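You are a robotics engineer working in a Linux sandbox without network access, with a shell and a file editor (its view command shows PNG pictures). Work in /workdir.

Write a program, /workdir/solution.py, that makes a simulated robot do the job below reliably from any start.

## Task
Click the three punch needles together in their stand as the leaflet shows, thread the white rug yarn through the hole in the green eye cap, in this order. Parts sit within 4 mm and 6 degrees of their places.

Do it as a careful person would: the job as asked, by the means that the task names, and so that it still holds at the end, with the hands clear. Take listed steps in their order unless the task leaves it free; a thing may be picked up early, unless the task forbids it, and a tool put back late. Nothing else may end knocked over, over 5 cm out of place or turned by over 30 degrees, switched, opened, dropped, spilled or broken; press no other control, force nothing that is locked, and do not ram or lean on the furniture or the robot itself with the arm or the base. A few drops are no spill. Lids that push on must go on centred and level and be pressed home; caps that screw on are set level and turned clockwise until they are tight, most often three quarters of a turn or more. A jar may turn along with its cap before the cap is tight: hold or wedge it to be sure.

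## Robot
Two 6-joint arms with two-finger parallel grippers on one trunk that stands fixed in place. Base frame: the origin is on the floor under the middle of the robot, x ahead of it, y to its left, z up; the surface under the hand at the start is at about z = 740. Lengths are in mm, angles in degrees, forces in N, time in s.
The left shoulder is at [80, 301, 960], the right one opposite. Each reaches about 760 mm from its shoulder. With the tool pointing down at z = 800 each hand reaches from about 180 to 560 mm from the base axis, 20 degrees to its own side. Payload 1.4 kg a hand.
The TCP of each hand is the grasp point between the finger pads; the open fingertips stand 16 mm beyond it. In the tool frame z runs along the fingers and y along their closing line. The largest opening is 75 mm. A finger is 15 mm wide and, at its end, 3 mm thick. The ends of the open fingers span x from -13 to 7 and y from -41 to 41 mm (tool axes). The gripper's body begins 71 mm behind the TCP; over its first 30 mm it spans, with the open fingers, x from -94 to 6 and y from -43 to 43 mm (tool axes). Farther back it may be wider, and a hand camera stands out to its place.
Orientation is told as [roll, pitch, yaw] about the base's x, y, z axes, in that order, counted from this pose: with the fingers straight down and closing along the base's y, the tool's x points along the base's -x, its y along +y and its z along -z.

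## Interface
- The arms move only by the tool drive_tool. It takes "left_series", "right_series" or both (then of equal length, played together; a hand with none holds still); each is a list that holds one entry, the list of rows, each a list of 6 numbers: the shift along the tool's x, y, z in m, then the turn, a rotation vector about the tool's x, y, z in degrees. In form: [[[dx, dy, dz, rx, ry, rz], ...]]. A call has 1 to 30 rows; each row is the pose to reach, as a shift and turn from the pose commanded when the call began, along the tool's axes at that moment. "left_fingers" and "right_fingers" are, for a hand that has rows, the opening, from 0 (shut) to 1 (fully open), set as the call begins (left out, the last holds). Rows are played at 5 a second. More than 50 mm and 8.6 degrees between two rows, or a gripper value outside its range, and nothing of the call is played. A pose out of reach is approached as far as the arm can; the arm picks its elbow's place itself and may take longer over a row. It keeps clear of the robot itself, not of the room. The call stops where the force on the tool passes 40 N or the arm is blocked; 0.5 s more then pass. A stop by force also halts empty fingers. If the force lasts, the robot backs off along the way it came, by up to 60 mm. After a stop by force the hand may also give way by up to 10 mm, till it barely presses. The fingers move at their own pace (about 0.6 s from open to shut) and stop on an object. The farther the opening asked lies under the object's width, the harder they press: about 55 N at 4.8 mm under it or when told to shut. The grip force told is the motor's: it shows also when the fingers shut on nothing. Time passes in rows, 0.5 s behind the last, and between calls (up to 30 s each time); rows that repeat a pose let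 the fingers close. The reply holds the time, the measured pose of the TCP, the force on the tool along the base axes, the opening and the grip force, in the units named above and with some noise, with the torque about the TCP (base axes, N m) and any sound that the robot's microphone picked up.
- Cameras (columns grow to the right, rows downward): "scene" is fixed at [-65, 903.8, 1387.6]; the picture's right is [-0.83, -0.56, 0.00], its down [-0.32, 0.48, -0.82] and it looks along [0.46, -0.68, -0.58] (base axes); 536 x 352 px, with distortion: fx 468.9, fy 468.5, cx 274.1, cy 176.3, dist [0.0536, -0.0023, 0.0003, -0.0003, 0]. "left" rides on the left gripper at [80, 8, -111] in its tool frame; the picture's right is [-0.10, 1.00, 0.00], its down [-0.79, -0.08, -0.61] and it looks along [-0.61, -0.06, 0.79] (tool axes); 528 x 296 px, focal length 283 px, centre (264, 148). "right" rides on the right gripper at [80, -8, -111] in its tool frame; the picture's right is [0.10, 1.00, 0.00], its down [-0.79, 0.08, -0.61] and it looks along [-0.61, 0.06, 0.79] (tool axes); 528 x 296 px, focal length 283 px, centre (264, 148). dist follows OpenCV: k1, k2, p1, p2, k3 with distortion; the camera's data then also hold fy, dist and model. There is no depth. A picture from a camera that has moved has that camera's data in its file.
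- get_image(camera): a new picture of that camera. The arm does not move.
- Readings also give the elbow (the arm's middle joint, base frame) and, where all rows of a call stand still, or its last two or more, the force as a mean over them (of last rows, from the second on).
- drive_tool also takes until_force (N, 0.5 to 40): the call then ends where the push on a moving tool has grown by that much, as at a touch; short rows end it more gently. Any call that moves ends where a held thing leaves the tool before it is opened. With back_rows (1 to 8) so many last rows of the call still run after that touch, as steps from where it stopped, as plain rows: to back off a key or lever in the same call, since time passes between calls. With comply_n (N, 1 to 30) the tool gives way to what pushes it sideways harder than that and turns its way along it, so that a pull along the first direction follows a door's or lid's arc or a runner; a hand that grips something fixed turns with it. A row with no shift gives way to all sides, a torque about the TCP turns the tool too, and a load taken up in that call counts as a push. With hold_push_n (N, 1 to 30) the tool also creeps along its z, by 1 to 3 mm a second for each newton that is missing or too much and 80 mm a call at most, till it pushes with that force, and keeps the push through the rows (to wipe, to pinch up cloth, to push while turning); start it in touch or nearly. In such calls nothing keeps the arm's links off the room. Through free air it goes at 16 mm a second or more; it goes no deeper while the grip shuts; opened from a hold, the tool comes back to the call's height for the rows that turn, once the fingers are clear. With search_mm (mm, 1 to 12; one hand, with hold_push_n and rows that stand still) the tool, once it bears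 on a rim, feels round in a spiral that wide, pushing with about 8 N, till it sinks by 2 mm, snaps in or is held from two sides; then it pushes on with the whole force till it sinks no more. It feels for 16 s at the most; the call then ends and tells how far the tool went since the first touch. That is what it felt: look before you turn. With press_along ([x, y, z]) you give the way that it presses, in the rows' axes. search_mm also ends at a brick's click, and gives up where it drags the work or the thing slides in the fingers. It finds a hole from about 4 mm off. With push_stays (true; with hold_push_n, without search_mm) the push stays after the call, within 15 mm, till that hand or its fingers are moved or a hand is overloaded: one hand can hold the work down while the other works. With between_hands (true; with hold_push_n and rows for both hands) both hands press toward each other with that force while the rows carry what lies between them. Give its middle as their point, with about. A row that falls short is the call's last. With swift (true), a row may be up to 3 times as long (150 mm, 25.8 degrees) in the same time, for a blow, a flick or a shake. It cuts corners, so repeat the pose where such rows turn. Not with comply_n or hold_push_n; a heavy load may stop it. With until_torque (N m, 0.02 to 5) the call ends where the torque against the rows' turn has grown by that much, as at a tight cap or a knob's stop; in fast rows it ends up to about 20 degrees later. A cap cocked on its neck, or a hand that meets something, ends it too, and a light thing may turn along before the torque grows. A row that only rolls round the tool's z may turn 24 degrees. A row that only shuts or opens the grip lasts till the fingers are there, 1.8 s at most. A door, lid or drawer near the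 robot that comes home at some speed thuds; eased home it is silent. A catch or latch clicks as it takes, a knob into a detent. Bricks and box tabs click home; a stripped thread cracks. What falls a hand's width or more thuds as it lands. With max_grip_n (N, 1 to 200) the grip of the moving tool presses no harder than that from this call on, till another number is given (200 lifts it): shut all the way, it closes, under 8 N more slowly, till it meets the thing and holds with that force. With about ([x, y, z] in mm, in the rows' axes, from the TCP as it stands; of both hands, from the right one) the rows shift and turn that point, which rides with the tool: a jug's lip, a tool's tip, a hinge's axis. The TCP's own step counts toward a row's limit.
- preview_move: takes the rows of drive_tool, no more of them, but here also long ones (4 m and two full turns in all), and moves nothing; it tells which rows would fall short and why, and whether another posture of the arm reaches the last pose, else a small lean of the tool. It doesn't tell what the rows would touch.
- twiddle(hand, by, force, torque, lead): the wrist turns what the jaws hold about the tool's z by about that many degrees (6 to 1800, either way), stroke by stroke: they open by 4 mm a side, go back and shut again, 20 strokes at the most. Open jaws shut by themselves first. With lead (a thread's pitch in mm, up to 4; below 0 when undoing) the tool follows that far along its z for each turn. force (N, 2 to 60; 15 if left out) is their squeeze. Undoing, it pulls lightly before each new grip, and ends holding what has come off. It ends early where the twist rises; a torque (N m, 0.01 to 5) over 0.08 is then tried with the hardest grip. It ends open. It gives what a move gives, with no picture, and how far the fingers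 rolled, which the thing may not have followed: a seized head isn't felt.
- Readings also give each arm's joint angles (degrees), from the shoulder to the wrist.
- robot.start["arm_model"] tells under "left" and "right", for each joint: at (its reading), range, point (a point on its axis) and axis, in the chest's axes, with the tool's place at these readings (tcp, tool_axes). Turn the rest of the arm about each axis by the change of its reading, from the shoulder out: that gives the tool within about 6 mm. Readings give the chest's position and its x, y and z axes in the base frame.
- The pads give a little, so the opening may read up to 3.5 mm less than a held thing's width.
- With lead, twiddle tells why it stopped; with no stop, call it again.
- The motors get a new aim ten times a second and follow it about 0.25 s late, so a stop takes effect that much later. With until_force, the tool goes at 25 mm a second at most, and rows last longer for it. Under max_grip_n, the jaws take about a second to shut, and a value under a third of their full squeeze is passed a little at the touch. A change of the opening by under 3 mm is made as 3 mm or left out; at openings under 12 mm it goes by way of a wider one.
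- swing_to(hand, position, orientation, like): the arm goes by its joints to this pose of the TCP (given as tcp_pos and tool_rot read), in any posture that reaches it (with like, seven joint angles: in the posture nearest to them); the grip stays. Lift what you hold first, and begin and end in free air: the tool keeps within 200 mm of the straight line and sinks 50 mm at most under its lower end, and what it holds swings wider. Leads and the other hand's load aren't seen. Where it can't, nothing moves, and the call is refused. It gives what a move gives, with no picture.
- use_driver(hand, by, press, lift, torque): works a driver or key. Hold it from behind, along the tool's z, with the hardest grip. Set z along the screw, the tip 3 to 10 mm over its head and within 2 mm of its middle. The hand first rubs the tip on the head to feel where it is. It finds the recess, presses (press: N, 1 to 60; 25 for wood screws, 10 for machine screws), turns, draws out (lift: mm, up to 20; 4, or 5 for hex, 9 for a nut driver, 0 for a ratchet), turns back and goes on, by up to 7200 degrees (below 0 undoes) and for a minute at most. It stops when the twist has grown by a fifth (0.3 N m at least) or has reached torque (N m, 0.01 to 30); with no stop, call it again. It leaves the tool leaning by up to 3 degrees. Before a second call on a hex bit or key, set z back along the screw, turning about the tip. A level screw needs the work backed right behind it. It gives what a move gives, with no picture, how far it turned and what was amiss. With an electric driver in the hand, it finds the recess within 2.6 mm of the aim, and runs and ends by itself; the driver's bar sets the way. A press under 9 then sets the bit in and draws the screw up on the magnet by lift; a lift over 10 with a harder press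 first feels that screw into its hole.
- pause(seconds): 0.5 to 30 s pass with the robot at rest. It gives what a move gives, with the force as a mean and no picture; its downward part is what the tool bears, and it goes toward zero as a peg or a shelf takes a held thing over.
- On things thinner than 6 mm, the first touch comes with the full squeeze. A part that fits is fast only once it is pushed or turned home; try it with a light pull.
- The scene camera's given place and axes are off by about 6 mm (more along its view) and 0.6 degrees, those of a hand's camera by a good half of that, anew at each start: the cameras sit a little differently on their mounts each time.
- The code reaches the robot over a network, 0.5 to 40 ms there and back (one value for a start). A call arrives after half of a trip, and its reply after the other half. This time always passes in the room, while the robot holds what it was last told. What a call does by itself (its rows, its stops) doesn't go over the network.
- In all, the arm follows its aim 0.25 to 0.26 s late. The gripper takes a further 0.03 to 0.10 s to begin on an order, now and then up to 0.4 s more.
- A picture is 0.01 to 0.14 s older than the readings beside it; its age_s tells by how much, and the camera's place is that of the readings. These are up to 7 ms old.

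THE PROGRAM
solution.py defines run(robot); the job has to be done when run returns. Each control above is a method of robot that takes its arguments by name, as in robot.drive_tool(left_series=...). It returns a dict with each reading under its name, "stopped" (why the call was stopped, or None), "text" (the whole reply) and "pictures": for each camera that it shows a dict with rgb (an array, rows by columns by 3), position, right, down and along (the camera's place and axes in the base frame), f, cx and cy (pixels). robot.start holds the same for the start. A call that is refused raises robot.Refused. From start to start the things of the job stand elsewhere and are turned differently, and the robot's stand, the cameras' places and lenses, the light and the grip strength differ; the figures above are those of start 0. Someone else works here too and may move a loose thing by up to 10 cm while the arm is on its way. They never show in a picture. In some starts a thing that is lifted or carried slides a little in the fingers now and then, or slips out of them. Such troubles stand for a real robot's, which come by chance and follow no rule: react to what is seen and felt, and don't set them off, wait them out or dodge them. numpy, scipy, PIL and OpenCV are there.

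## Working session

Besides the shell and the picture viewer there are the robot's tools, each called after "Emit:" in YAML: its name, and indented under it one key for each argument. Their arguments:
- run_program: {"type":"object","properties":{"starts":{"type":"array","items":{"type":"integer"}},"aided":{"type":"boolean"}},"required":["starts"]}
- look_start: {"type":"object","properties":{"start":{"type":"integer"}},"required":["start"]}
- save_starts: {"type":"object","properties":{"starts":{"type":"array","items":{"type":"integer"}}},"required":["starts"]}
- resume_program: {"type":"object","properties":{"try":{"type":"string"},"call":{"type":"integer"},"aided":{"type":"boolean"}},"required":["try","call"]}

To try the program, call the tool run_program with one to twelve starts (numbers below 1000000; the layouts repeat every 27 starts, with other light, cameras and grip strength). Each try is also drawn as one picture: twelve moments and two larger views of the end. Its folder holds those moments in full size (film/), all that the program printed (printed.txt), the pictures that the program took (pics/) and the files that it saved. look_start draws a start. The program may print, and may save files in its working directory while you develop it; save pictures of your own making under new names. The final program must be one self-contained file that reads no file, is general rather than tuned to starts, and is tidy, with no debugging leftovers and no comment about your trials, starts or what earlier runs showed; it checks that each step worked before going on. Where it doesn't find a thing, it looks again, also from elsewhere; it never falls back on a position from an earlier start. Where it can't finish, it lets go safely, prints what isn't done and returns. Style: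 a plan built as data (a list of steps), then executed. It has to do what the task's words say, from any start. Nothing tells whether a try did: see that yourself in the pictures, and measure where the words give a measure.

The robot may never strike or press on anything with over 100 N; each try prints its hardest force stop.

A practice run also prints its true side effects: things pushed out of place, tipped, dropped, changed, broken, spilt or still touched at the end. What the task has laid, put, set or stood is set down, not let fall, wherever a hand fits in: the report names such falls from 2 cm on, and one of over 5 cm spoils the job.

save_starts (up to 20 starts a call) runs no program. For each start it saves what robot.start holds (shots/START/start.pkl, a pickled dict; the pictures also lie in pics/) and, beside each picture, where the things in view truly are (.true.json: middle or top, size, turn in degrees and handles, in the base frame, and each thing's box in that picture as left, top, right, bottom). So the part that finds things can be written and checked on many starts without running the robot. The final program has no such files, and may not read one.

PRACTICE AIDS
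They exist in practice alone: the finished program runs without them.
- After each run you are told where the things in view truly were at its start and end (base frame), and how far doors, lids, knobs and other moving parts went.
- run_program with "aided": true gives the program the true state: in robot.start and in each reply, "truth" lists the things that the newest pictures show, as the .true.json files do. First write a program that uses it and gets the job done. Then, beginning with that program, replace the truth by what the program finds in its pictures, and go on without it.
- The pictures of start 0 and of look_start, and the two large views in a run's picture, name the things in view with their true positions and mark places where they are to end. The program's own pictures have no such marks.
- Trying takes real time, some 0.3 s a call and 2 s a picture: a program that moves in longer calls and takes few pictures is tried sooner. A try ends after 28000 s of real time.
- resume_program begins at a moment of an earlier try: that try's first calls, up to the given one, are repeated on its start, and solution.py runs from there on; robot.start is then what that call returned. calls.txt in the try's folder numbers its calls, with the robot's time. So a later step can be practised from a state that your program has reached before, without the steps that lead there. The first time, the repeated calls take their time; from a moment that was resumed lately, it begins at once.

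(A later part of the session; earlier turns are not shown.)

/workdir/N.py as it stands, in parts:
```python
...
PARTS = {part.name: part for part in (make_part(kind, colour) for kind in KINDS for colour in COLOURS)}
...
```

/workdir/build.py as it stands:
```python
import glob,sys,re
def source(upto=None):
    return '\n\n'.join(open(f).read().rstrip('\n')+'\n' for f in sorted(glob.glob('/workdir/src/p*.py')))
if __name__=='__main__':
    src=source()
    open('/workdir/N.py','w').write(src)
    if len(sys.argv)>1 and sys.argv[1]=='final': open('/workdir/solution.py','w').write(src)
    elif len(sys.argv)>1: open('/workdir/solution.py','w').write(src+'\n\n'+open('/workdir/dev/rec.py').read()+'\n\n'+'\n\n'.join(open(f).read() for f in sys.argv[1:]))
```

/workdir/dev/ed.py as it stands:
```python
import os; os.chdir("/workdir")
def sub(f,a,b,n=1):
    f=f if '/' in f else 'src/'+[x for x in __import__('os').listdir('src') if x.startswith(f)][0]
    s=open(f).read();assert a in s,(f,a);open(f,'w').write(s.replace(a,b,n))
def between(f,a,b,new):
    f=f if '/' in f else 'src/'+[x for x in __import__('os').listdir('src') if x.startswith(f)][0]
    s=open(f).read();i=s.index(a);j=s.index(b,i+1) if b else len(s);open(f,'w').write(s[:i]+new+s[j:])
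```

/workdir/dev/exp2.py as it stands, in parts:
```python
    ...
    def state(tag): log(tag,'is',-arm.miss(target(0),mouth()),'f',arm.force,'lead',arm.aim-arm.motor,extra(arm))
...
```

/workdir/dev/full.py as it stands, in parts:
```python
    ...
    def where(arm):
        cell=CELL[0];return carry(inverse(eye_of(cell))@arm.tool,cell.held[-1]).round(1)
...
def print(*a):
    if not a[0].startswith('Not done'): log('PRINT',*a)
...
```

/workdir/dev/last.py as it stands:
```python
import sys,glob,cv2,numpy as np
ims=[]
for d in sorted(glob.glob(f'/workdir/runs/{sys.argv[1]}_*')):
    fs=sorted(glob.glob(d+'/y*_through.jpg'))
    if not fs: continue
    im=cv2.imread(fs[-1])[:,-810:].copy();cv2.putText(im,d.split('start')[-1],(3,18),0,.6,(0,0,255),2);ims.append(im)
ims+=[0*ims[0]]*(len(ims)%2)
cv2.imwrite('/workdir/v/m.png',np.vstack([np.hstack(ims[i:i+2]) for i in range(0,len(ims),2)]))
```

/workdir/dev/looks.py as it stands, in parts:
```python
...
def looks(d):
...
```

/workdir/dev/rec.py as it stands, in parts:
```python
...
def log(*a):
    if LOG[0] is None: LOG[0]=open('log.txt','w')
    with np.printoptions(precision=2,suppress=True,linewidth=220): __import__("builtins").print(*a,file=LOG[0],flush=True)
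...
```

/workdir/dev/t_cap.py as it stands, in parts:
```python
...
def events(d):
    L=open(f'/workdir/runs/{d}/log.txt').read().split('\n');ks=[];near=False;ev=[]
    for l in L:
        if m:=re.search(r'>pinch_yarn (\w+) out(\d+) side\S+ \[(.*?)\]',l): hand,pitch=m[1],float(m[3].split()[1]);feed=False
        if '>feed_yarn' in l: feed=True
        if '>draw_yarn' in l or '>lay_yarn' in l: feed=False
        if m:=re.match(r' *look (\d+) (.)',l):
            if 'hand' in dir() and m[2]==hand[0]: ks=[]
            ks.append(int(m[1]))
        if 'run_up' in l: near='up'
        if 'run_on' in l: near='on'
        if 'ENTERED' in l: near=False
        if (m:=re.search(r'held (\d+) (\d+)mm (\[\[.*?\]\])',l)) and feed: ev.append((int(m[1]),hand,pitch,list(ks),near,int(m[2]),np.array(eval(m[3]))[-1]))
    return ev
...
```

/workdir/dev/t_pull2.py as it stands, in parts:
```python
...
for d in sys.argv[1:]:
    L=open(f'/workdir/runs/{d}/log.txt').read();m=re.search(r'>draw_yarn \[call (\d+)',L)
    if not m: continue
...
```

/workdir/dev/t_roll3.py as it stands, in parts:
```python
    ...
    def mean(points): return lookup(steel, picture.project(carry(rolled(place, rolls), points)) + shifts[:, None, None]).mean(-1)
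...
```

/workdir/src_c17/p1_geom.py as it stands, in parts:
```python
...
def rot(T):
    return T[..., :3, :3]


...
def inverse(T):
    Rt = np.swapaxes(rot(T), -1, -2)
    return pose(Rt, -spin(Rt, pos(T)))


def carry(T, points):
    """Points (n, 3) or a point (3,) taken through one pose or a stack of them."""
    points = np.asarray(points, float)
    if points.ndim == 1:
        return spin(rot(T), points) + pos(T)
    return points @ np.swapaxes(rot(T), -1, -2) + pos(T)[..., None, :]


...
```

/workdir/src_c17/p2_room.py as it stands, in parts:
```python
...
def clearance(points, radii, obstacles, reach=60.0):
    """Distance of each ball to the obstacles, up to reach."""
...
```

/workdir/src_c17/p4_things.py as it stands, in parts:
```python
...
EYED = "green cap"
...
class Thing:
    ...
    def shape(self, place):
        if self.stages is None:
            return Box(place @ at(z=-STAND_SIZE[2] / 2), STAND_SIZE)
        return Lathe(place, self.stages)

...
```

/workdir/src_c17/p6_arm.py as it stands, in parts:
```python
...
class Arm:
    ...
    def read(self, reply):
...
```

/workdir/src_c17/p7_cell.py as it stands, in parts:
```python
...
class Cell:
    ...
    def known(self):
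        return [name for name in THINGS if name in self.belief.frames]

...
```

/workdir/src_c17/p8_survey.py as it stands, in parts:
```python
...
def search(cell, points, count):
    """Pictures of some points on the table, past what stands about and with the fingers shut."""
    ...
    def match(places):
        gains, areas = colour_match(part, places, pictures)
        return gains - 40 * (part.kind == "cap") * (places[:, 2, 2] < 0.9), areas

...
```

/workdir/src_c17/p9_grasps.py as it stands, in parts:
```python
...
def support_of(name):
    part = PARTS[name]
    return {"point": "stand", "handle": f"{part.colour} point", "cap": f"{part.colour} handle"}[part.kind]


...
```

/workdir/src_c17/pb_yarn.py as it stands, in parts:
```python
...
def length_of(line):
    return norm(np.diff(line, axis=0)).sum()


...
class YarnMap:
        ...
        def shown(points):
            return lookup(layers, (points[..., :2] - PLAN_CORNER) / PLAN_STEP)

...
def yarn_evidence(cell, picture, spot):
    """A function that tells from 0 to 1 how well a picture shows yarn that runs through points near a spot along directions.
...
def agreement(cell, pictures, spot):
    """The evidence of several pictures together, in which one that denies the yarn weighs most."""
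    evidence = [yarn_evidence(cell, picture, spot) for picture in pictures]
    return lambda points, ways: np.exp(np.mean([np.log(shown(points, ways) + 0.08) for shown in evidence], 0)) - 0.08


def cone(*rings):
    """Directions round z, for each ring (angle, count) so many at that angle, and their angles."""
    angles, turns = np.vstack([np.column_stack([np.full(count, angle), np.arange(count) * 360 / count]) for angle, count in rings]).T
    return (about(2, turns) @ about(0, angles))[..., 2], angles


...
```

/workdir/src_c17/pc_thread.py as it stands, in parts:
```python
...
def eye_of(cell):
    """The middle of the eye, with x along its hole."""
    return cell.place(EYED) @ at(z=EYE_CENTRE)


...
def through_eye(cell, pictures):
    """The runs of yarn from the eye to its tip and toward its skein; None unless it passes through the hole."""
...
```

View /workdir/v/m.png

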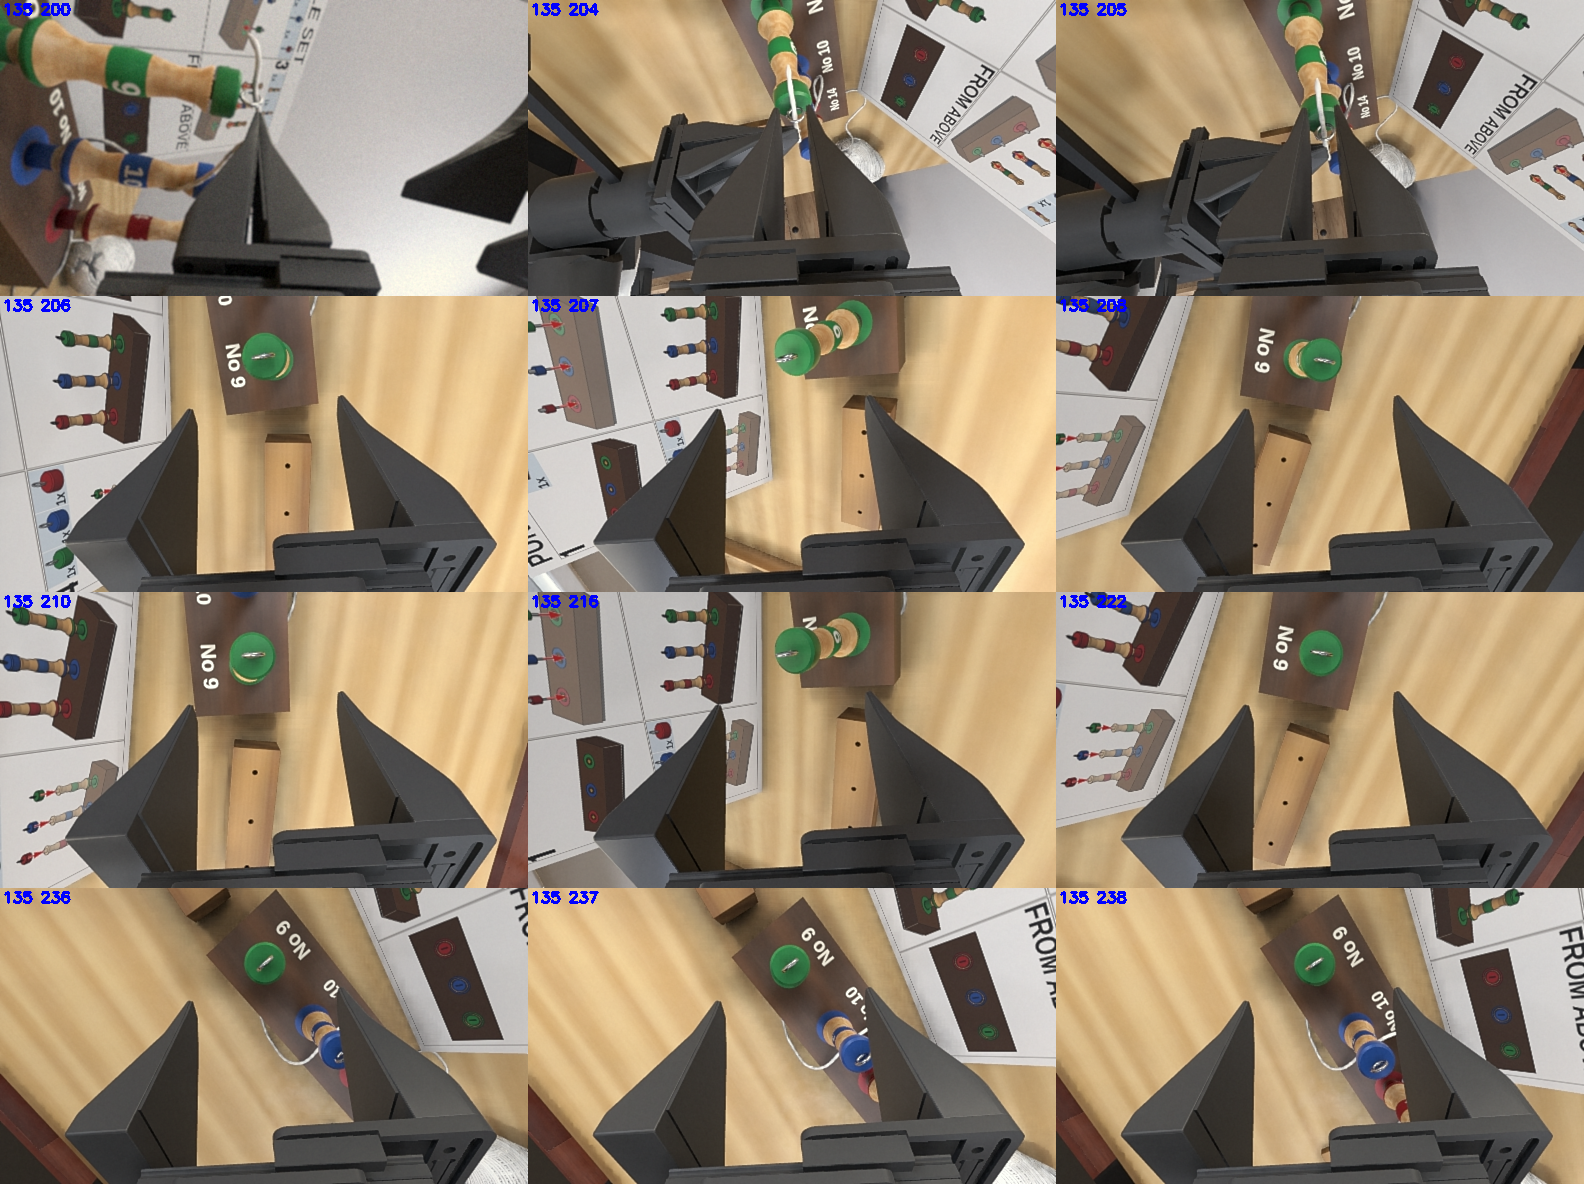

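```bash
cd /workdir/dev && export OMP_NUM_THREADS=1 OPENBLAS_NUM_THREADS=1 && cat > edit1.py <<'E'
import sys;sys.path.insert(0,'/workdir/dev')
from ed import *
between('pb','def agreement(cell, pictures, spot):','def cone(','''def agreement(cell, pictures, spot):
    """The evidence of several pictures together, in which one that denies the yarn weighs most; none runs inside the needle."""
    evidence = [yarn_evidence(cell, picture, spot) for picture in pictures]
    needle = [cell.shape(name) for name in (EYED, support_of(EYED)) if name in cell.known()]

    def value(points, ways):
        together = np.exp(np.mean([np.log(shown(points, ways) + 0.08) for shown in evidence], 0)) - 0.08
        return np.where(clearance(points, 0, needle, 1) > -1.5, together, 0)

    return value


''')
E
python3 edit1.py; cd ..; python3 build.py; cd dev; grep -n "class Lathe" -A16 ../src/p2*; grep -n '"cap"' ../src/p4* | cut -c1-250; grep -n "def shape" -A5 ../src/p[34]*; cat > t_thr.py <<'E'
from looks import *
import re
for d in sys.argv[1:]:
    L=open(f'/workdir/runs/{d}/log.txt').read().split('\n');ks=[];ev=[];way=None
    for l in L:
        if m:=re.search(r"^   feed \w+ \S+ \('(\w+)'",l): way=1 if m[1]=='out' else -1
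        if '>hanging_end' in l: ks=[];n=0
        if m:=re.match(r' *look (\d+)',l): ks.append(int(m[1]));fresh=True
        if m:=re.search(r'through (\d+) (None|\[.*?\]\)\])',l): ev.append((m[1],ks[-3:] if fresh else list(ks),way,m[2]));fresh=False
    want={k for e in ev for k in e[1]};LK={k:(c,p) for k,n,c,p,T in looks(d) if k in want}
    for shot,ks,way,old in ev:
        cell=LK[ks[-1]][0];pics=[LK[k][1] for k in ks];cell.threaded=way*rot(eye_of(cell))[:,0]
        for p in pics: p.place=p.after
        r=through_eye(cell,pics)
        print(d[-3:],shot,re.sub(r'\.0|,','',old),'|',r and ' '.join(f'{length_of(x):.0f} {carry(inverse(eye_of(cell)),x[-1]).round().astype(int).tolist()}'.replace(',','') for x in r))
        for p in pics: p.maps={}
E
(timeout 560 python3 t_thr.py 043_start{135,138,139,140,141} 042_start118 > /tmp/a.txt 2>&1 & timeout 560 python3 t_thr.py 043_start{142,144,146,147,152,157,159} > /tmp/b.txt 2>&1; wait); cat /tmp/a.txt /tmp/b.txt | cut -c1-120
```

```text
38:class Lathe:
39-    """A stack of cylinders (low, high, radius) about the z of its place."""
40-    place: np.ndarray
41-    stages: np.ndarray
42-
43-    def distance(self, points):
44-        local = (points - pos(self.place)) @ rot(self.place)
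45-        low, high, radius = self.stages.T
46-        out = np.hypot(local[..., :1], local[..., 1:2]) - radius
47-        along = np.maximum(low - local[..., 2:], local[..., 2:] - high)
48-        return (np.hypot(np.maximum(out, 0), np.maximum(along, 0)) + np.minimum(np.maximum(out, along), 0)).min(-1)
49-
50-    def bounds(self):
51-        return pos(self.place), math.hypot(np.abs(self.stages[:, :2]).max(), self.stages[:, 2].max())
52-
53-
54-FINGER_SECTIONS = (  # z, least and greatest x, thickness
8:KINDS = ("point", "handle", "cap")
../src/p4_things.py:22:    def shape(self, place):
../src/p4_things.py-23-        if self.stages is None:
../src/p4_things.py-24-            return Box(place @ at(z=-STAND_SIZE[2] / 2), STAND_SIZE)
../src/p4_things.py-25-        return Lathe(place, self.stages)
../src/p4_things.py-26-
../src/p4_things.py-27-    def middles(self):
135 209 None | None
135 213 None | None
135 214 None | None
135 218 [(14 [-0 1 9]) (70 [-4 -6 -72])] | None
135 225 None | None
135 229 None | None
135 230 None | None
135 234 None | None
135 235 None | None
135 398 [(70 [26 -2 -57]) (64 [-43 -9 -45])] | 70 [25 -2 -58] 64 [-43 -9 -44]
135 411 [(70 [26 -1 -60]) (58 [-39 -8 -38])] | 70 [25 -1 -58] 56 [-39 -8 -38]
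138 268 [(68 [-18 -17 -56]) (70 [35 9 -57])] | 68 [-18 -16 -56] 70 [36 9 -56]
138 281 [(70 [-15 -6 -60]) (70 [35 9 -55])] | 70 [-15 -6 -59] 70 [35 9 -57]
139 228 [(70 [-24 -3 -58]) (70 [9 -7 -58])] | 70 [-24 -3 -58] 70 [10 -6 -58]
139 241 [(70 [-23 -5 -61]) (70 [10 -3 -55])] | 70 [-23 -4 -61] 70 [10 -3 -55]
140 240 [(60 [-39 -26 -34]) (70 [30 27 -51])] | 60 [-39 -26 -33] 70 [30 26 -52]
140 253 [(66 [-40 -28 -36]) (70 [32 25 -53])] | 70 [-40 -28 -41] 70 [31 25 -53]
141 234 [(70 [-15 -15 -58]) (70 [26 11 -61])] | 70 [-15 -16 -58] 70 [26 10 -61]
141 262 [(70 [-21 0 -58]) (70 [23 4 -62])] | 70 [-21 0 -57] 70 [23 4 -64]
118 183 None | None
118 187 [(22 [18 -1 13]) (60 [-17 2 -42])] | 22 [18 -1 12] 60 [-16 3 -43]
118 193 [(22 [14 -1 14]) (70 [-42 4 -54])] | 20 [14 0 14] 70 [-41 4 -52]
118 199 [(14 [7 4 10]) (70 [-38 0 -57])] | 14 [7 4 10] 70 [-38 1 -57]
118 205 None | None
118 209 None | None
118 210 [(14 [7 3 9]) (64 [-35 4 -53])] | 14 [7 3 9] 64 [-35 4 -53]
118 216 [(10 [4 3 8]) (70 [-38 3 -57])] | 10 [4 3 8] 70 [-38 3 -57]
142 296 [(70 [-13 -13 -59]) (70 [-6 23 -57])] | 70 [-13 -13 -57] 70 [-6 22 -56]
142 309 [(70 [-10 -20 -56]) (70 [4 20 -64])] | 70 [-9 -20 -56] 70 [4 20 -64]
144 252 [(70 [-19 -8 -61]) (70 [29 4 -56])] | 70 [-20 -8 -60] 70 [30 5 -58]
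144 265 [(70 [-22 -7 -60]) (70 [29 3 -58])] | 70 [-21 -7 -60] 70 [30 3 -58]
146 222 [(70 [-21 -13 -59]) (70 [29 -7 -55])] | 70 [-20 -12 -60] 70 [29 -7 -54]
146 235 [(70 [-24 -7 -56]) (70 [26 1 -60])] | 70 [-24 -6 -58] 70 [26 1 -58]
147 234 [(70 [-21 -9 -59]) (70 [26 2 -60])] | 70 [-21 -9 -59] 70 [26 2 -60]
147 247 [(70 [-23 -5 -59]) (70 [25 4 -61])] | 70 [-23 -5 -59] 70 [25 4 -60]
152 259 [(70 [-25 12 -54]) (68 [34 -3 -56])] | 68 [-27 18 -52] 66 [34 -3 -56]
152 272 [(70 [-27 19 -54]) (70 [36 -2 -60])] | 70 [-27 19 -55] 70 [36 -2 -60]
157 246 [(70 [-27 -9 -58]) (70 [31 -1 -57])] | 70 [-29 -10 -55] 70 [31 -1 -59]
157 259 [(70 [-29 -9 -56]) (70 [29 -1 -59])] | 70 [-29 -9 -56] 70 [29 -1 -59]
159 244 [(70 [8 -27 -55]) (70 [27 24 -57])] | 70 [7 -27 -55] 70 [27 24 -57]
159 262 [(70 [-4 -17 -58]) (52 [22 21 -41])] | 70 [-3 -17 -58] 52 [23 21 -41]
```

```bash
cd /workdir && python3 -c "
from N import *
print(PARTS['green cap'].stages.tolist())" && python3 build.py dev/trace.py dev/full.py && python3 -c "import ast;ast.parse(open('solution.py').read())"
```

```text
[[-6.5, 6.5, 12.0], [6.5, 19.5, 1.5]]
```

Emit:
run_program:
  starts: [163,170,172,175,176,177,180,181,183,185,187,188]
  aided: true

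```text
start 163: the program ran to its end; ended at 1692 s after 957 calls; force stops 0; side effects: none; picture: runs/044_start163/film.png
truly, at the start (base frame, mm): needle stand middle [450.0, 218.0, 763.0], turned -7.0 degrees; red needle point middle [506.0, 464.0, 748.0], turned 131.0 degrees; blue needle point middle [653.0, 502.0, 748.0], turned 6.0 degrees; green needle point middle [425.0, 331.0, 748.0], turned 66.0 degrees; red needle handle middle [442.0, -5.0, 753.0], turned -88.0 degrees; red eye cap middle [371.0, 445.0, 753.0], turned -154.0 degrees; blue needle handle middle [707.0, 165.0, 753.0], turned 87.0 degrees; blue eye cap middle [675.0, 244.0, 753.0], turned -30.0 degrees; green needle handle middle [431.0, 66.0, 753.0], turned -24.0 degrees; green eye cap middle [417.0, 433.0, 753.0], turned 177.0 degrees; white rug yarn middle [657.0, -64.0, 742.0]; handle rest middle [531.0, 0.0, 750.0], turned -90.0 degrees
truly, at the end (base frame, mm): needle stand middle [450.0, 218.0, 763.0], turned -7.0 degrees; red needle point middle [377.0, 235.0, 784.0], turned -32.0 degrees; blue needle point middle [451.0, 226.0, 782.0], turned 83.0 degrees; red needle handle middle [377.0, 235.0, 845.0], turned 132.0 degrees; red eye cap middle [377.0, 235.0, 896.0], turned 173.0 degrees; blue needle handle middle [451.0, 226.0, 845.0], turned 71.0 degrees; blue eye cap middle [451.0, 226.0, 896.0], turned -8.0 degrees; green needle handle middle [525.0, 216.0, 845.0], turned 105.0 degrees; green eye cap middle [525.0, 216.0, 896.0], turned 173.0 degrees; white rug yarn middle [587.0, 116.0, 783.0]
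END calls 957 cpu 240 fails 0 left 0 []

start 170: the program ran to its end; ended at 1749 s after 1023 calls; force stops 0; side effects: none; picture: runs/044_start170/film.png
truly, at the start (base frame, mm): needle stand middle [342.0, 175.0, 763.0], turned 76.0 degrees; red needle point middle [695.0, 449.0, 748.0], turned -86.0 degrees; blue needle point middle [565.0, 529.0, 748.0], turned 50.0 degrees; green needle point middle [459.0, 296.0, 748.0], turned -35.0 degrees; red needle handle middle [695.0, 63.0, 753.0], turned 80.0 degrees; red eye cap middle [353.0, 449.0, 753.0], turned -96.0 degrees; blue needle handle middle [585.0, 171.0, 753.0], turned 5.0 degrees; blue eye cap middle [486.0, 466.0, 753.0], turned 155.0 degrees; green needle handle middle [507.0, 90.0, 753.0], turned -55.0 degrees; green eye cap middle [411.0, 433.0, 753.0], turned -110.0 degrees; white rug yarn middle [612.0, -120.0, 742.0]; handle rest middle [481.0, -50.0, 750.0], turned -90.0 degrees
truly, at the end (base frame, mm): needle stand middle [342.0, 175.0, 763.0], turned 76.0 degrees; red needle handle middle [316.0, 105.0, 845.0], turned 23.0 degrees; red eye cap middle [316.0, 105.0, 896.0], turned 76.0 degrees; blue needle handle middle [334.0, 177.0, 845.0], turned -121.0 degrees; blue eye cap middle [334.0, 177.0, 896.0], turned -104.0 degrees; green needle handle middle [352.0, 249.0, 845.0], turned 71.0 degrees; green eye cap middle [352.0, 249.0, 896.0], turned 77.0 degrees; white rug yarn middle [487.0, 116.0, 786.0]
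END calls 1023 cpu 244 fails 3 left 0 []

start 172: the program ran to its end; ended at 1979 s after 1093 calls; force stops 0; side effects: none; picture: runs/044_start172/film.png
truly, at the start (base frame, mm): needle stand middle [422.0, 63.0, 763.0], turned 162.0 degrees; red needle point middle [629.0, 37.0, 748.0], turned -20.0 degrees; green needle point middle [499.0, 294.0, 748.0], turned 149.0 degrees; red needle handle middle [619.0, -101.0, 753.0], turned -128.0 degrees; red eye cap middle [682.0, 302.0, 753.0], turned 70.0 degrees; blue needle handle middle [467.0, -214.0, 753.0], turned -112.0 degrees; blue eye cap middle [397.0, 391.0, 753.0], turned 172.0 degrees; green needle handle middle [443.0, -306.0, 753.0], turned 144.0 degrees; green eye cap middle [568.0, -75.0, 753.0], turned 128.0 degrees; white rug yarn middle [590.0, -313.0, 746.0]; point block middle [553.0, 240.0, 760.0], turned -86.0 degrees; handle rest middle [531.0, -200.0, 750.0], turned -90.0 degrees
truly, at the end (base frame, mm): needle stand middle [422.0, 63.0, 763.0], turned 162.0 degrees; red needle point middle [492.0, 33.0, 784.0], turned 32.0 degrees; blue needle point middle [419.0, 55.0, 782.0], turned -123.0 degrees; green needle point middle [348.0, 79.0, 781.0], turned -7.0 degrees; red needle handle middle [492.0, 33.0, 845.0], turned -64.0 degrees; red eye cap middle [492.0, 33.0, 896.0], turned -18.0 degrees; blue needle handle middle [419.0, 55.0, 845.0], turned -85.0 degrees; blue eye cap middle [419.0, 55.0, 896.0], turned 163.0 degrees; green needle handle middle [348.0, 79.0, 845.0], turned -165.0 degrees; green eye cap middle [348.0, 79.0, 896.0], turned 161.0 degrees; white rug yarn middle [501.0, -85.0, 828.0]
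END calls 1093 cpu 302 fails 1 left 0 []

start 175: the program ran to its end; ended at 2791 s after 1429 calls; force stops 0; side effects: none; picture: runs/044_start175/film.png
truly, at the start (base frame, mm): needle stand middle [489.0, 185.0, 763.0], turned -18.0 degrees; red needle point middle [606.0, 441.0, 748.0], turned 143.0 degrees; blue needle point middle [434.0, 387.0, 748.0], turned 108.0 degrees; green needle point middle [490.0, 568.0, 748.0], turned 140.0 degrees; red needle handle middle [364.0, -13.0, 753.0], turned -176.0 degrees; red eye cap middle [349.0, 422.0, 753.0], turned -62.0 degrees; blue needle handle middle [393.0, 27.0, 753.0], turned 157.0 degrees; blue eye cap middle [614.0, 340.0, 753.0], turned 156.0 degrees; green needle handle middle [437.0, -98.0, 753.0], turned 160.0 degrees; green eye cap middle [406.0, 567.0, 753.0], turned 113.0 degrees; white rug yarn middle [561.0, -117.0, 742.0]; handle rest middle [487.0, -48.0, 750.0], turned -80.0 degrees; point block middle [495.0, 427.0, 760.0], turned -100.0 degrees; rug wool skein middle [654.0, -150.0, 775.0], turned -92.0 degrees
truly, at the end (base frame, mm): needle stand middle [489.0, 185.0, 763.0], turned -18.0 degrees; red needle handle middle [420.0, 215.0, 845.0], turned 135.0 degrees; red eye cap middle [420.0, 215.0, 896.0], turned -16.0 degrees; blue needle handle middle [491.0, 193.0, 845.0], turned -19.0 degrees; blue eye cap middle [491.0, 193.0, 896.0], turned 163.0 degrees; green needle handle middle [563.0, 170.0, 845.0], turned 126.0 degrees; green eye cap middle [563.0, 170.0, 896.0], turned -25.0 degrees; white rug yarn middle [584.0, 102.0, 795.0]; needle leaflet middle [802.0, 245.0, 873.0], turned -80.0 degrees; point block middle [495.0, 427.0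, 760.0], turned -100.0 degrees; handle rest middle [488.0, -48.0, 750.0], turned -80.0 degrees; rug wool skein middle [654.0, -150.0, 775.0], turned -92.0 degrees
   ~~^^^^^^^^^^^
  File "solution.py", line 3571, in execute
    step.action(cell, *step.arguments)
    ~~~~~~~~~~~^^^^^^^^^^^^^^^^^^^^^^^
  File "solution.py", line 3758, in call
    if cell.robot.n>CAP: raise RuntimeError('cap')
                         ^^^^^^^^^^^^^^^^^^^^^^^^^
RuntimeError: cap

END calls 1429 cpu 371 fails 3 left 5 ['turn the eye of the red cap across the stand']

start 176: the program ran to its end; ended at 1766 s after 1016 calls; force stops 0; side effects: none; picture: runs/044_start176/film.png
truly, at the start (base frame, mm): needle stand middle [517.0, 127.0, 763.0], turned 1.0 degrees; red needle point middle [686.0, 212.0, 748.0], turned -144.0 degrees; blue needle point middle [450.0, 301.0, 748.0], turned 145.0 degrees; green needle point middle [721.0, 421.0, 748.0], turned 136.0 degrees; red needle handle middle [397.0, 50.0, 753.0], turned 65.0 degrees; red eye cap middle [605.0, 25.0, 753.0], turned -16.0 degrees; blue needle handle middle [424.0, -255.0, 753.0], turned 21.0 degrees; blue eye cap middle [424.0, 234.0, 753.0], turned -21.0 degrees; green needle handle middle [412.0, -199.0, 753.0], turned -145.0 degrees; green eye cap middle [504.0, 549.0, 753.0], turned 44.0 degrees; white rug yarn middle [667.0, -137.0, 756.0]; handle rest middle [495.0, -133.0, 750.0], turned -98.0 degrees; point block middle [581.0, 355.0, 760.0], turned -90.0 degrees
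truly, at the end (base frame, mm): needle stand middle [517.0, 127.0, 763.0], turned 1.0 degrees; red needle point middle [442.0, 134.0, 784.0], turned -116.0 degrees; blue needle point middle [518.0, 135.0, 782.0], turned 113.0 degrees; red needle handle middle [442.0, 134.0, 845.0], turned 114.0 degrees; red eye cap middle [442.0, 134.0, 896.0], turned -1.0 degrees; blue needle handle middle [518.0, 135.0, 845.0], turned -155.0 degrees; blue eye cap middle [518.0, 135.0, 896.0], turned 0.0 degrees; green needle handle middle [593.0, 136.0, 845.0], turned -163.0 degrees; green eye cap middle [593.0, 136.0, 896.0], turned 1.0 degrees; white rug yarn middle [670.0, -1.0, 795.0]
END calls 1016 cpu 233 fails 4 left 1 ['click the green cap home']

start 177: the program ran to its end; ended at 1588 s after 933 calls; force stops 0; side effects: none; picture: runs/044_start177/film.png
truly, at the start (base frame, mm): needle stand middle [546.0, 180.0, 763.0], turned -90.0 degrees; red needle point middle [628.0, 142.0, 748.0], turned -71.0 degrees; blue needle point middle [429.0, 278.0, 748.0], turned 29.0 degrees; green needle point middle [489.0, 380.0, 748.0], turned 50.0 degrees; red needle handle middle [406.0, 74.0, 753.0], turned -179.0 degrees; red eye cap middle [516.0, 464.0, 753.0], turned -171.0 degrees; blue needle handle middle [665.0, 316.0, 753.0], turned 37.0 degrees; blue eye cap middle [442.0, 315.0, 753.0], turned 172.0 degrees; green needle handle middle [633.0, 77.0, 753.0], turned -150.0 degrees; green eye cap middle [426.0, 130.0, 753.0], turned 170.0 degrees; white rug yarn middle [692.0, -179.0, 742.0]; point block middle [581.0, 405.0, 760.0], turned -90.0 degrees; handle rest middle [531.0, -50.0, 750.0], turned -90.0 degrees
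truly, at the end (base frame, mm): needle stand middle [546.0, 180.0, 763.0], turned -90.0 degrees; red needle handle middle [555.0, 255.0, 845.0], turned 92.0 degrees; red eye cap middle [555.0, 255.0, 896.0], turned 89.0 degrees; blue needle handle middle [554.0, 180.0, 845.0], turned -138.0 degrees; blue eye cap middle [554.0, 180.0, 896.0], turned 90.0 degrees; green needle handle middle [554.0, 105.0, 845.0], turned -176.0 degrees; green eye cap middle [554.0, 105.0, 896.0], turned 90.0 degrees; white rug yarn middle [603.0, 0.0, 786.0]
END calls 933 cpu 236 fails 0 left 0 []

start 180: the program ran to its end; ended at 1445 s after 899 calls; force stops 0; side effects: none; picture: runs/044_start180/film.png
truly, at the start (base frame, mm): needle stand middle [496.0, 230.0, 763.0], turned -90.0 degrees; red needle point middle [487.0, 520.0, 748.0], turned -148.0 degrees; blue needle point middle [420.0, 160.0, 748.0], turned -84.0 degrees; green needle point middle [311.0, 526.0, 748.0], turned 117.0 degrees; red needle handle middle [380.0, 212.0, 753.0], turned -79.0 degrees; red eye cap middle [592.0, 484.0, 753.0], turned 109.0 degrees; blue needle handle middle [405.0, 5.0, 753.0], turned -62.0 degrees; blue eye cap middle [261.0, 232.0, 753.0], turned -23.0 degrees; green needle handle middle [600.0, 129.0, 753.0], turned 140.0 degrees; green eye cap middle [358.0, 295.0, 753.0], turned 3.0 degrees; white rug yarn middle [583.0, -57.0, 744.0]; handle rest middle [488.0, -17.0, 750.0], turned -78.0 degrees; point block middle [531.0, 455.0, 760.0], turned -90.0 degrees; rug wool skein middle [629.0, -71.0, 777.0], turned -104.0 degrees
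truly, at the end (base frame, mm): needle stand middle [496.0, 230.0, 763.0], turned -90.0 degrees; red needle handle middle [504.0, 304.0, 845.0], turned 82.0 degrees; red eye cap middle [504.0, 304.0, 896.0], turned 90.0 degrees; blue needle handle middle [504.0, 230.0, 845.0], turned 165.0 degrees; blue eye cap middle [504.0, 230.0, 896.0], turned -92.0 degrees; green needle handle middle [504.0, 155.0, 845.0], turned 128.0 degrees; green eye cap middle [504.0, 155.0, 896.0], turned 88.0 degrees; white rug yarn middle [565.0, 78.0, 786.0]; point block middle [531.0, 455.0, 760.0], turned -90.0 degrees
END calls 899 cpu 210 fails 0 left 0 []

start 181: the program ran to its end; ended at 1389 s after 840 calls; force stops 0; side effects: none; picture: runs/044_start181/film.png
truly, at the start (base frame, mm): needle stand middle [446.0, 230.0, 763.0], turned -90.0 degrees; red needle point middle [309.0, 388.0, 748.0], turned -97.0 degrees; blue needle point middle [375.0, 431.0, 748.0], turned -12.0 degrees; green needle point middle [431.0, 619.0, 748.0], turned 68.0 degrees; red needle handle middle [330.0, 245.0, 753.0], turned 110.0 degrees; red eye cap middle [357.0, 342.0, 753.0], turned -70.0 degrees; blue needle handle middle [329.0, 136.0, 753.0], turned 150.0 degrees; blue eye cap middle [591.0, 492.0, 753.0], turned -167.0 degrees; green needle handle middle [537.0, 119.0, 753.0], turned 37.0 degrees; green eye cap middle [560.0, 312.0, 753.0], turned 67.0 degrees; white rug yarn middle [539.0, -85.0, 742.0]; handle rest middle [431.0, 0.0, 750.0], turned -90.0 degrees; point block middle [481.0, 455.0, 760.0], turned -90.0 degrees; rug wool skein middle [648.0, -67.0, 775.0], turned -128.0 degrees; needle leaflet middle [722.0, 265.0, 873.0], turned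 -89.0 degrees
truly, at the end (base frame, mm): needle stand middle [446.0, 230.0, 763.0], turned -90.0 degrees; red needle point middle [454.0, 305.0, 784.0], turned 111.0 degrees; red needle handle middle [454.0, 305.0, 845.0], turned 57.0 degrees; red eye cap middle [454.0, 305.0, 896.0], turned -89.0 degrees; blue needle handle middle [455.0, 230.0, 845.0], turned 180.0 degrees; blue eye cap middle [455.0, 230.0, 896.0], turned -90.0 degrees; green needle handle middle [454.0, 155.0, 845.0], turned -127.0 degrees; green eye cap middle [454.0, 155.0, 896.0], turned 89.0 degrees; white rug yarn middle [515.0, 65.0, 783.0]; point block middle [481.0, 455.0, 760.0], turned -90.0 degrees
END calls 840 cpu 209 fails 0 left 0 []

start 183: the program ran to its end; ended at 1666 s after 992 calls; force stops 0; side effects: none; picture: runs/044_start183/film.png
truly, at the start (base frame, mm): needle stand middle [506.0, 77.0, 763.0], turned -87.0 degrees; red needle point middle [566.0, 406.0, 748.0], turned 2.0 degrees; blue needle point middle [474.0, 267.0, 748.0], turned -11.0 degrees; green needle point middle [451.0, 224.0, 748.0], turned -87.0 degrees; red needle handle middle [432.0, 0.0, 753.0], turned 146.0 degrees; red eye cap middle [371.0, 255.0, 753.0], turned -127.0 degrees; blue needle handle middle [370.0, -189.0, 759.0], turned -157.0 degrees; blue eye cap middle [335.0, -6.0, 753.0], turned -101.0 degrees; green needle handle middle [372.0, -272.0, 753.0], turned 140.0 degrees; green eye cap middle [607.0, -1.0, 753.0], turned 158.0 degrees; white rug yarn middle [568.0, -219.0, 742.0]; handle rest middle [414.0, -151.0, 750.0], turned -88.0 degrees; point block middle [531.0, 305.0, 760.0], turned -90.0 degrees; rug wool skein middle [662.0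, -187.0, 775.0], turned -53.0 degrees
truly, at the end (base frame, mm): needle stand middle [506.0, 77.0, 763.0], turned -87.0 degrees; blue needle point middle [514.0, 78.0, 782.0], turned 123.0 degrees; red needle handle middle [510.0, 153.0, 845.0], turned 114.0 degrees; red eye cap middle [510.0, 153.0, 896.0], turned -88.0 degrees; blue needle handle middle [514.0, 78.0, 845.0], turned -155.0 degrees; blue eye cap middle [514.0, 78.0, 896.0], turned -86.0 degrees; green needle handle middle [519.0, 2.0, 845.0], turned 151.0 degrees; green eye cap middle [519.0, 2.0, 896.0], turned 94.0 degrees; white rug yarn middle [533.0, -78.0, 785.0]
END calls 992 cpu 215 fails 5 left 1 ['click the green cap home']

start 185: the program ran to its end; ended at 1535 s after 897 calls; force stops 0; side effects: none; picture: runs/044_start185/film.png
truly, at the start (base frame, mm): needle stand middle [461.0, 169.0, 763.0], turned -179.0 degrees; red needle point middle [707.0, 236.0, 748.0], turned -49.0 degrees; blue needle point middle [433.0, 384.0, 748.0], turned -106.0 degrees; green needle point middle [559.0, 271.0, 748.0], turned -9.0 degrees; red needle handle middle [410.0, 26.0, 759.0], turned 161.0 degrees; red eye cap middle [517.0, 484.0, 753.0], turned -145.0 degrees; blue needle handle middle [639.0, 307.0, 753.0], turned 80.0 degrees; blue eye cap middle [649.0, 604.0, 753.0], turned 5.0 degrees; green needle handle middle [420.0, 306.0, 753.0], turned 177.0 degrees; green eye cap middle [637.0, 97.0, 753.0], turned -104.0 degrees; white rug yarn middle [622.0, -133.0, 743.0]; handle rest middle [462.0, 5.0, 750.0], turned -122.0 degrees; point block middle [581.0, 455.0, 760.0], turned -90.0 degrees; rug wool skein middle [648.0, -60.0, 777.0],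 turned -24.0 degrees
truly, at the end (base frame, mm): needle stand middle [461.0, 169.0, 763.0], turned -179.0 degrees; red needle handle middle [536.0, 162.0, 845.0], turned 122.0 degrees; red eye cap middle [536.0, 162.0, 896.0], turned -179.0 degrees; blue needle handle middle [462.0, 161.0, 845.0], turned -121.0 degrees; blue eye cap middle [462.0, 161.0, 896.0], turned 1.0 degrees; green needle handle middle [386.0, 160.0, 845.0], turned 49.0 degrees; green eye cap middle [386.0, 160.0, 896.0], turned -179.0 degrees; white rug yarn middle [518.0, 28.0, 780.0]
END calls 897 cpu 226 fails 2 left 0 []

start 187: the program ran to its end; ended at 1701 s after 979 calls; force stops 0; side effects: none; picture: runs/044_start187/film.png
truly, at the start (base frame, mm): needle stand middle [496.0, 280.0, 763.0], turned -90.0 degrees; blue needle point middle [607.0, 235.0, 748.0], turned 124.0 degrees; green needle point middle [607.0, 424.0, 748.0], turned 45.0 degrees; red needle handle middle [410.0, 188.0, 753.0], turned -15.0 degrees; red eye cap middle [406.0, 331.0, 753.0], turned 24.0 degrees; blue needle handle middle [402.0, 19.0, 753.0], turned -118.0 degrees; blue eye cap middle [336.0, 487.0, 753.0], turned 111.0 degrees; green needle handle middle [615.0, 157.0, 753.0], turned -79.0 degrees; green eye cap middle [421.0, 529.0, 753.0], turned -129.0 degrees; white rug yarn middle [645.0, 44.0, 742.0]; handle rest middle [481.0, 50.0, 750.0], turned -90.0 degrees; point block middle [531.0, 505.0, 760.0], turned -90.0 degrees
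truly, at the end (base frame, mm): needle stand middle [496.0, 280.0, 763.0], turned -90.0 degrees; red needle point middle [505.0, 355.0, 784.0], turned -124.0 degrees; red needle handle middle [505.0, 355.0, 845.0], turned 131.0 degrees; red eye cap middle [505.0, 355.0, 896.0], turned 90.0 degrees; blue needle handle middle [504.0, 280.0, 845.0], turned -115.0 degrees; blue eye cap middle [504.0, 280.0, 896.0], turned 91.0 degrees; green needle handle middle [504.0, 205.0, 845.0], turned -168.0 degrees; green eye cap middle [504.0, 205.0, 896.0], turned 90.0 degrees; white rug yarn middle [582.0, 150.0, 783.0]; point block middle [501.0, 505.0, 760.0], turned -88.0 degrees
END calls 979 cpu 234 fails 1 left 0 []

start 188: the program ran to its end; ended at 2534 s after 1457 calls; force stops 0; side effects: rug yarn is still touched; picture: runs/044_start188/film.png
truly, at the start (base frame, mm): needle stand middle [373.0, 335.0, 763.0], turned 83.0 degrees; red needle point middle [576.0, 456.0, 748.0], turned -105.0 degrees; blue needle point middle [329.0, 559.0, 748.0], turned 39.0 degrees; green needle point middle [289.0, 546.0, 748.0], turned 75.0 degrees; red needle handle middle [384.0, 17.0, 753.0], turned 28.0 degrees; red eye cap middle [478.0, 337.0, 753.0], turned 45.0 degrees; blue needle handle middle [299.0, 187.0, 753.0], turned 175.0 degrees; blue eye cap middle [388.0, 506.0, 753.0], turned 92.0 degrees; green needle handle middle [549.0, 170.0, 753.0], turned -78.0 degrees; green eye cap middle [503.0, 255.0, 753.0], turned -55.0 degrees; white rug yarn middle [649.0, 24.0, 742.0]; point block middle [498.0, 481.0, 760.0], turned -108.0 degrees; handle rest middle [495.0, 49.0, 750.0], turned -94.0 degrees
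truly, at the end (base frame, mm): needle stand middle [373.0, 335.0, 763.0], turned 83.0 degrees; red needle point middle [356.0, 261.0, 784.0], turned -72.0 degrees; blue needle point middle [365.0, 335.0, 782.0], turned -129.0 degrees; green needle point middle [374.0, 411.0, 781.0], turned 67.0 degrees; red needle handle middle [356.0, 261.0, 845.0], turned -108.0 degrees; red eye cap middle [356.0, 261.0, 896.0], turned 84.0 degrees; blue needle handle middle [365.0, 335.0, 845.0], turned 108.0 degrees; blue eye cap middle [365.0, 335.0, 896.0], turned 82.0 degrees; green needle handle middle [374.0, 411.0, 845.0], turned 135.0 degrees; green eye cap middle [374.0, 411.0, 896.0], turned 83.0 degrees; white rug yarn middle [522.0, 123.0, 753.0]; handle rest middle [495.0, 49.0, 750.0], turned -94.0 degrees; point block middle [498.0, 481.0, 760.0], turned -108.0 degrees; rug wool skein middle [736.0, -22.0, 775.0], turned -100.0 degrees; needle leaflet middle [773.0, 317.0, 873.0], turned -78.0 degrees
   ~~^^^^^^^^^^^
  File "solution.py", line 3571, in execute
    step.action(cell, *step.arguments)
    ~~~~~~~~~~~^^^^^^^^^^^^^^^^^^^^^^^
  File "solution.py", line 3758, in call
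    if cell.robot.n>CAP: raise RuntimeError('cap')
                         ^^^^^^^^^^^^^^^^^^^^^^^^^
RuntimeError: cap

END calls 1457 cpu 395 fails 3 left 7 ['push the yarn into the green eye']
```

```bash
cd /workdir; cp -r src src_c18; wc -l src/*; for s in 176 183; do echo == $s; grep ^PRINT runs/044_start$s/log.txt | cut -c1-220; done
```

```text
    14 src/p0_head.py
   215 src/p1_geom.py
   125 src/p2_room.py
   328 src/p3_sight.py
    91 src/p4_things.py
   132 src/p5_belief.py
   214 src/p6_arm.py
   310 src/p7_cell.py
   150 src/p8_a_furniture.py
   365 src/p8_survey.py
   259 src/p9_grasps.py
   383 src/pa_steps.py
   304 src/pb_yarn.py
   524 src/pc_thread.py
   149 src/pd_plan.py
  3563 total
== 176
PRINT Could not click the green cap home: the left arm stopped short
PRINT Could not click the green cap home: the left arm stopped short
PRINT Could not click the green cap home: the left arm stopped short
PRINT Could not click the green cap home: the left arm stopped short
== 183
PRINT Could not put the blue point in its place: the blue point is not where it should be
PRINT Could not click the green cap home: the right arm stopped short
PRINT Could not click the green cap home: the left arm stopped short
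PRINT Could not click the green cap home: the right arm stopped short
PRINT Could not click the green cap home: the left arm stopped short
```

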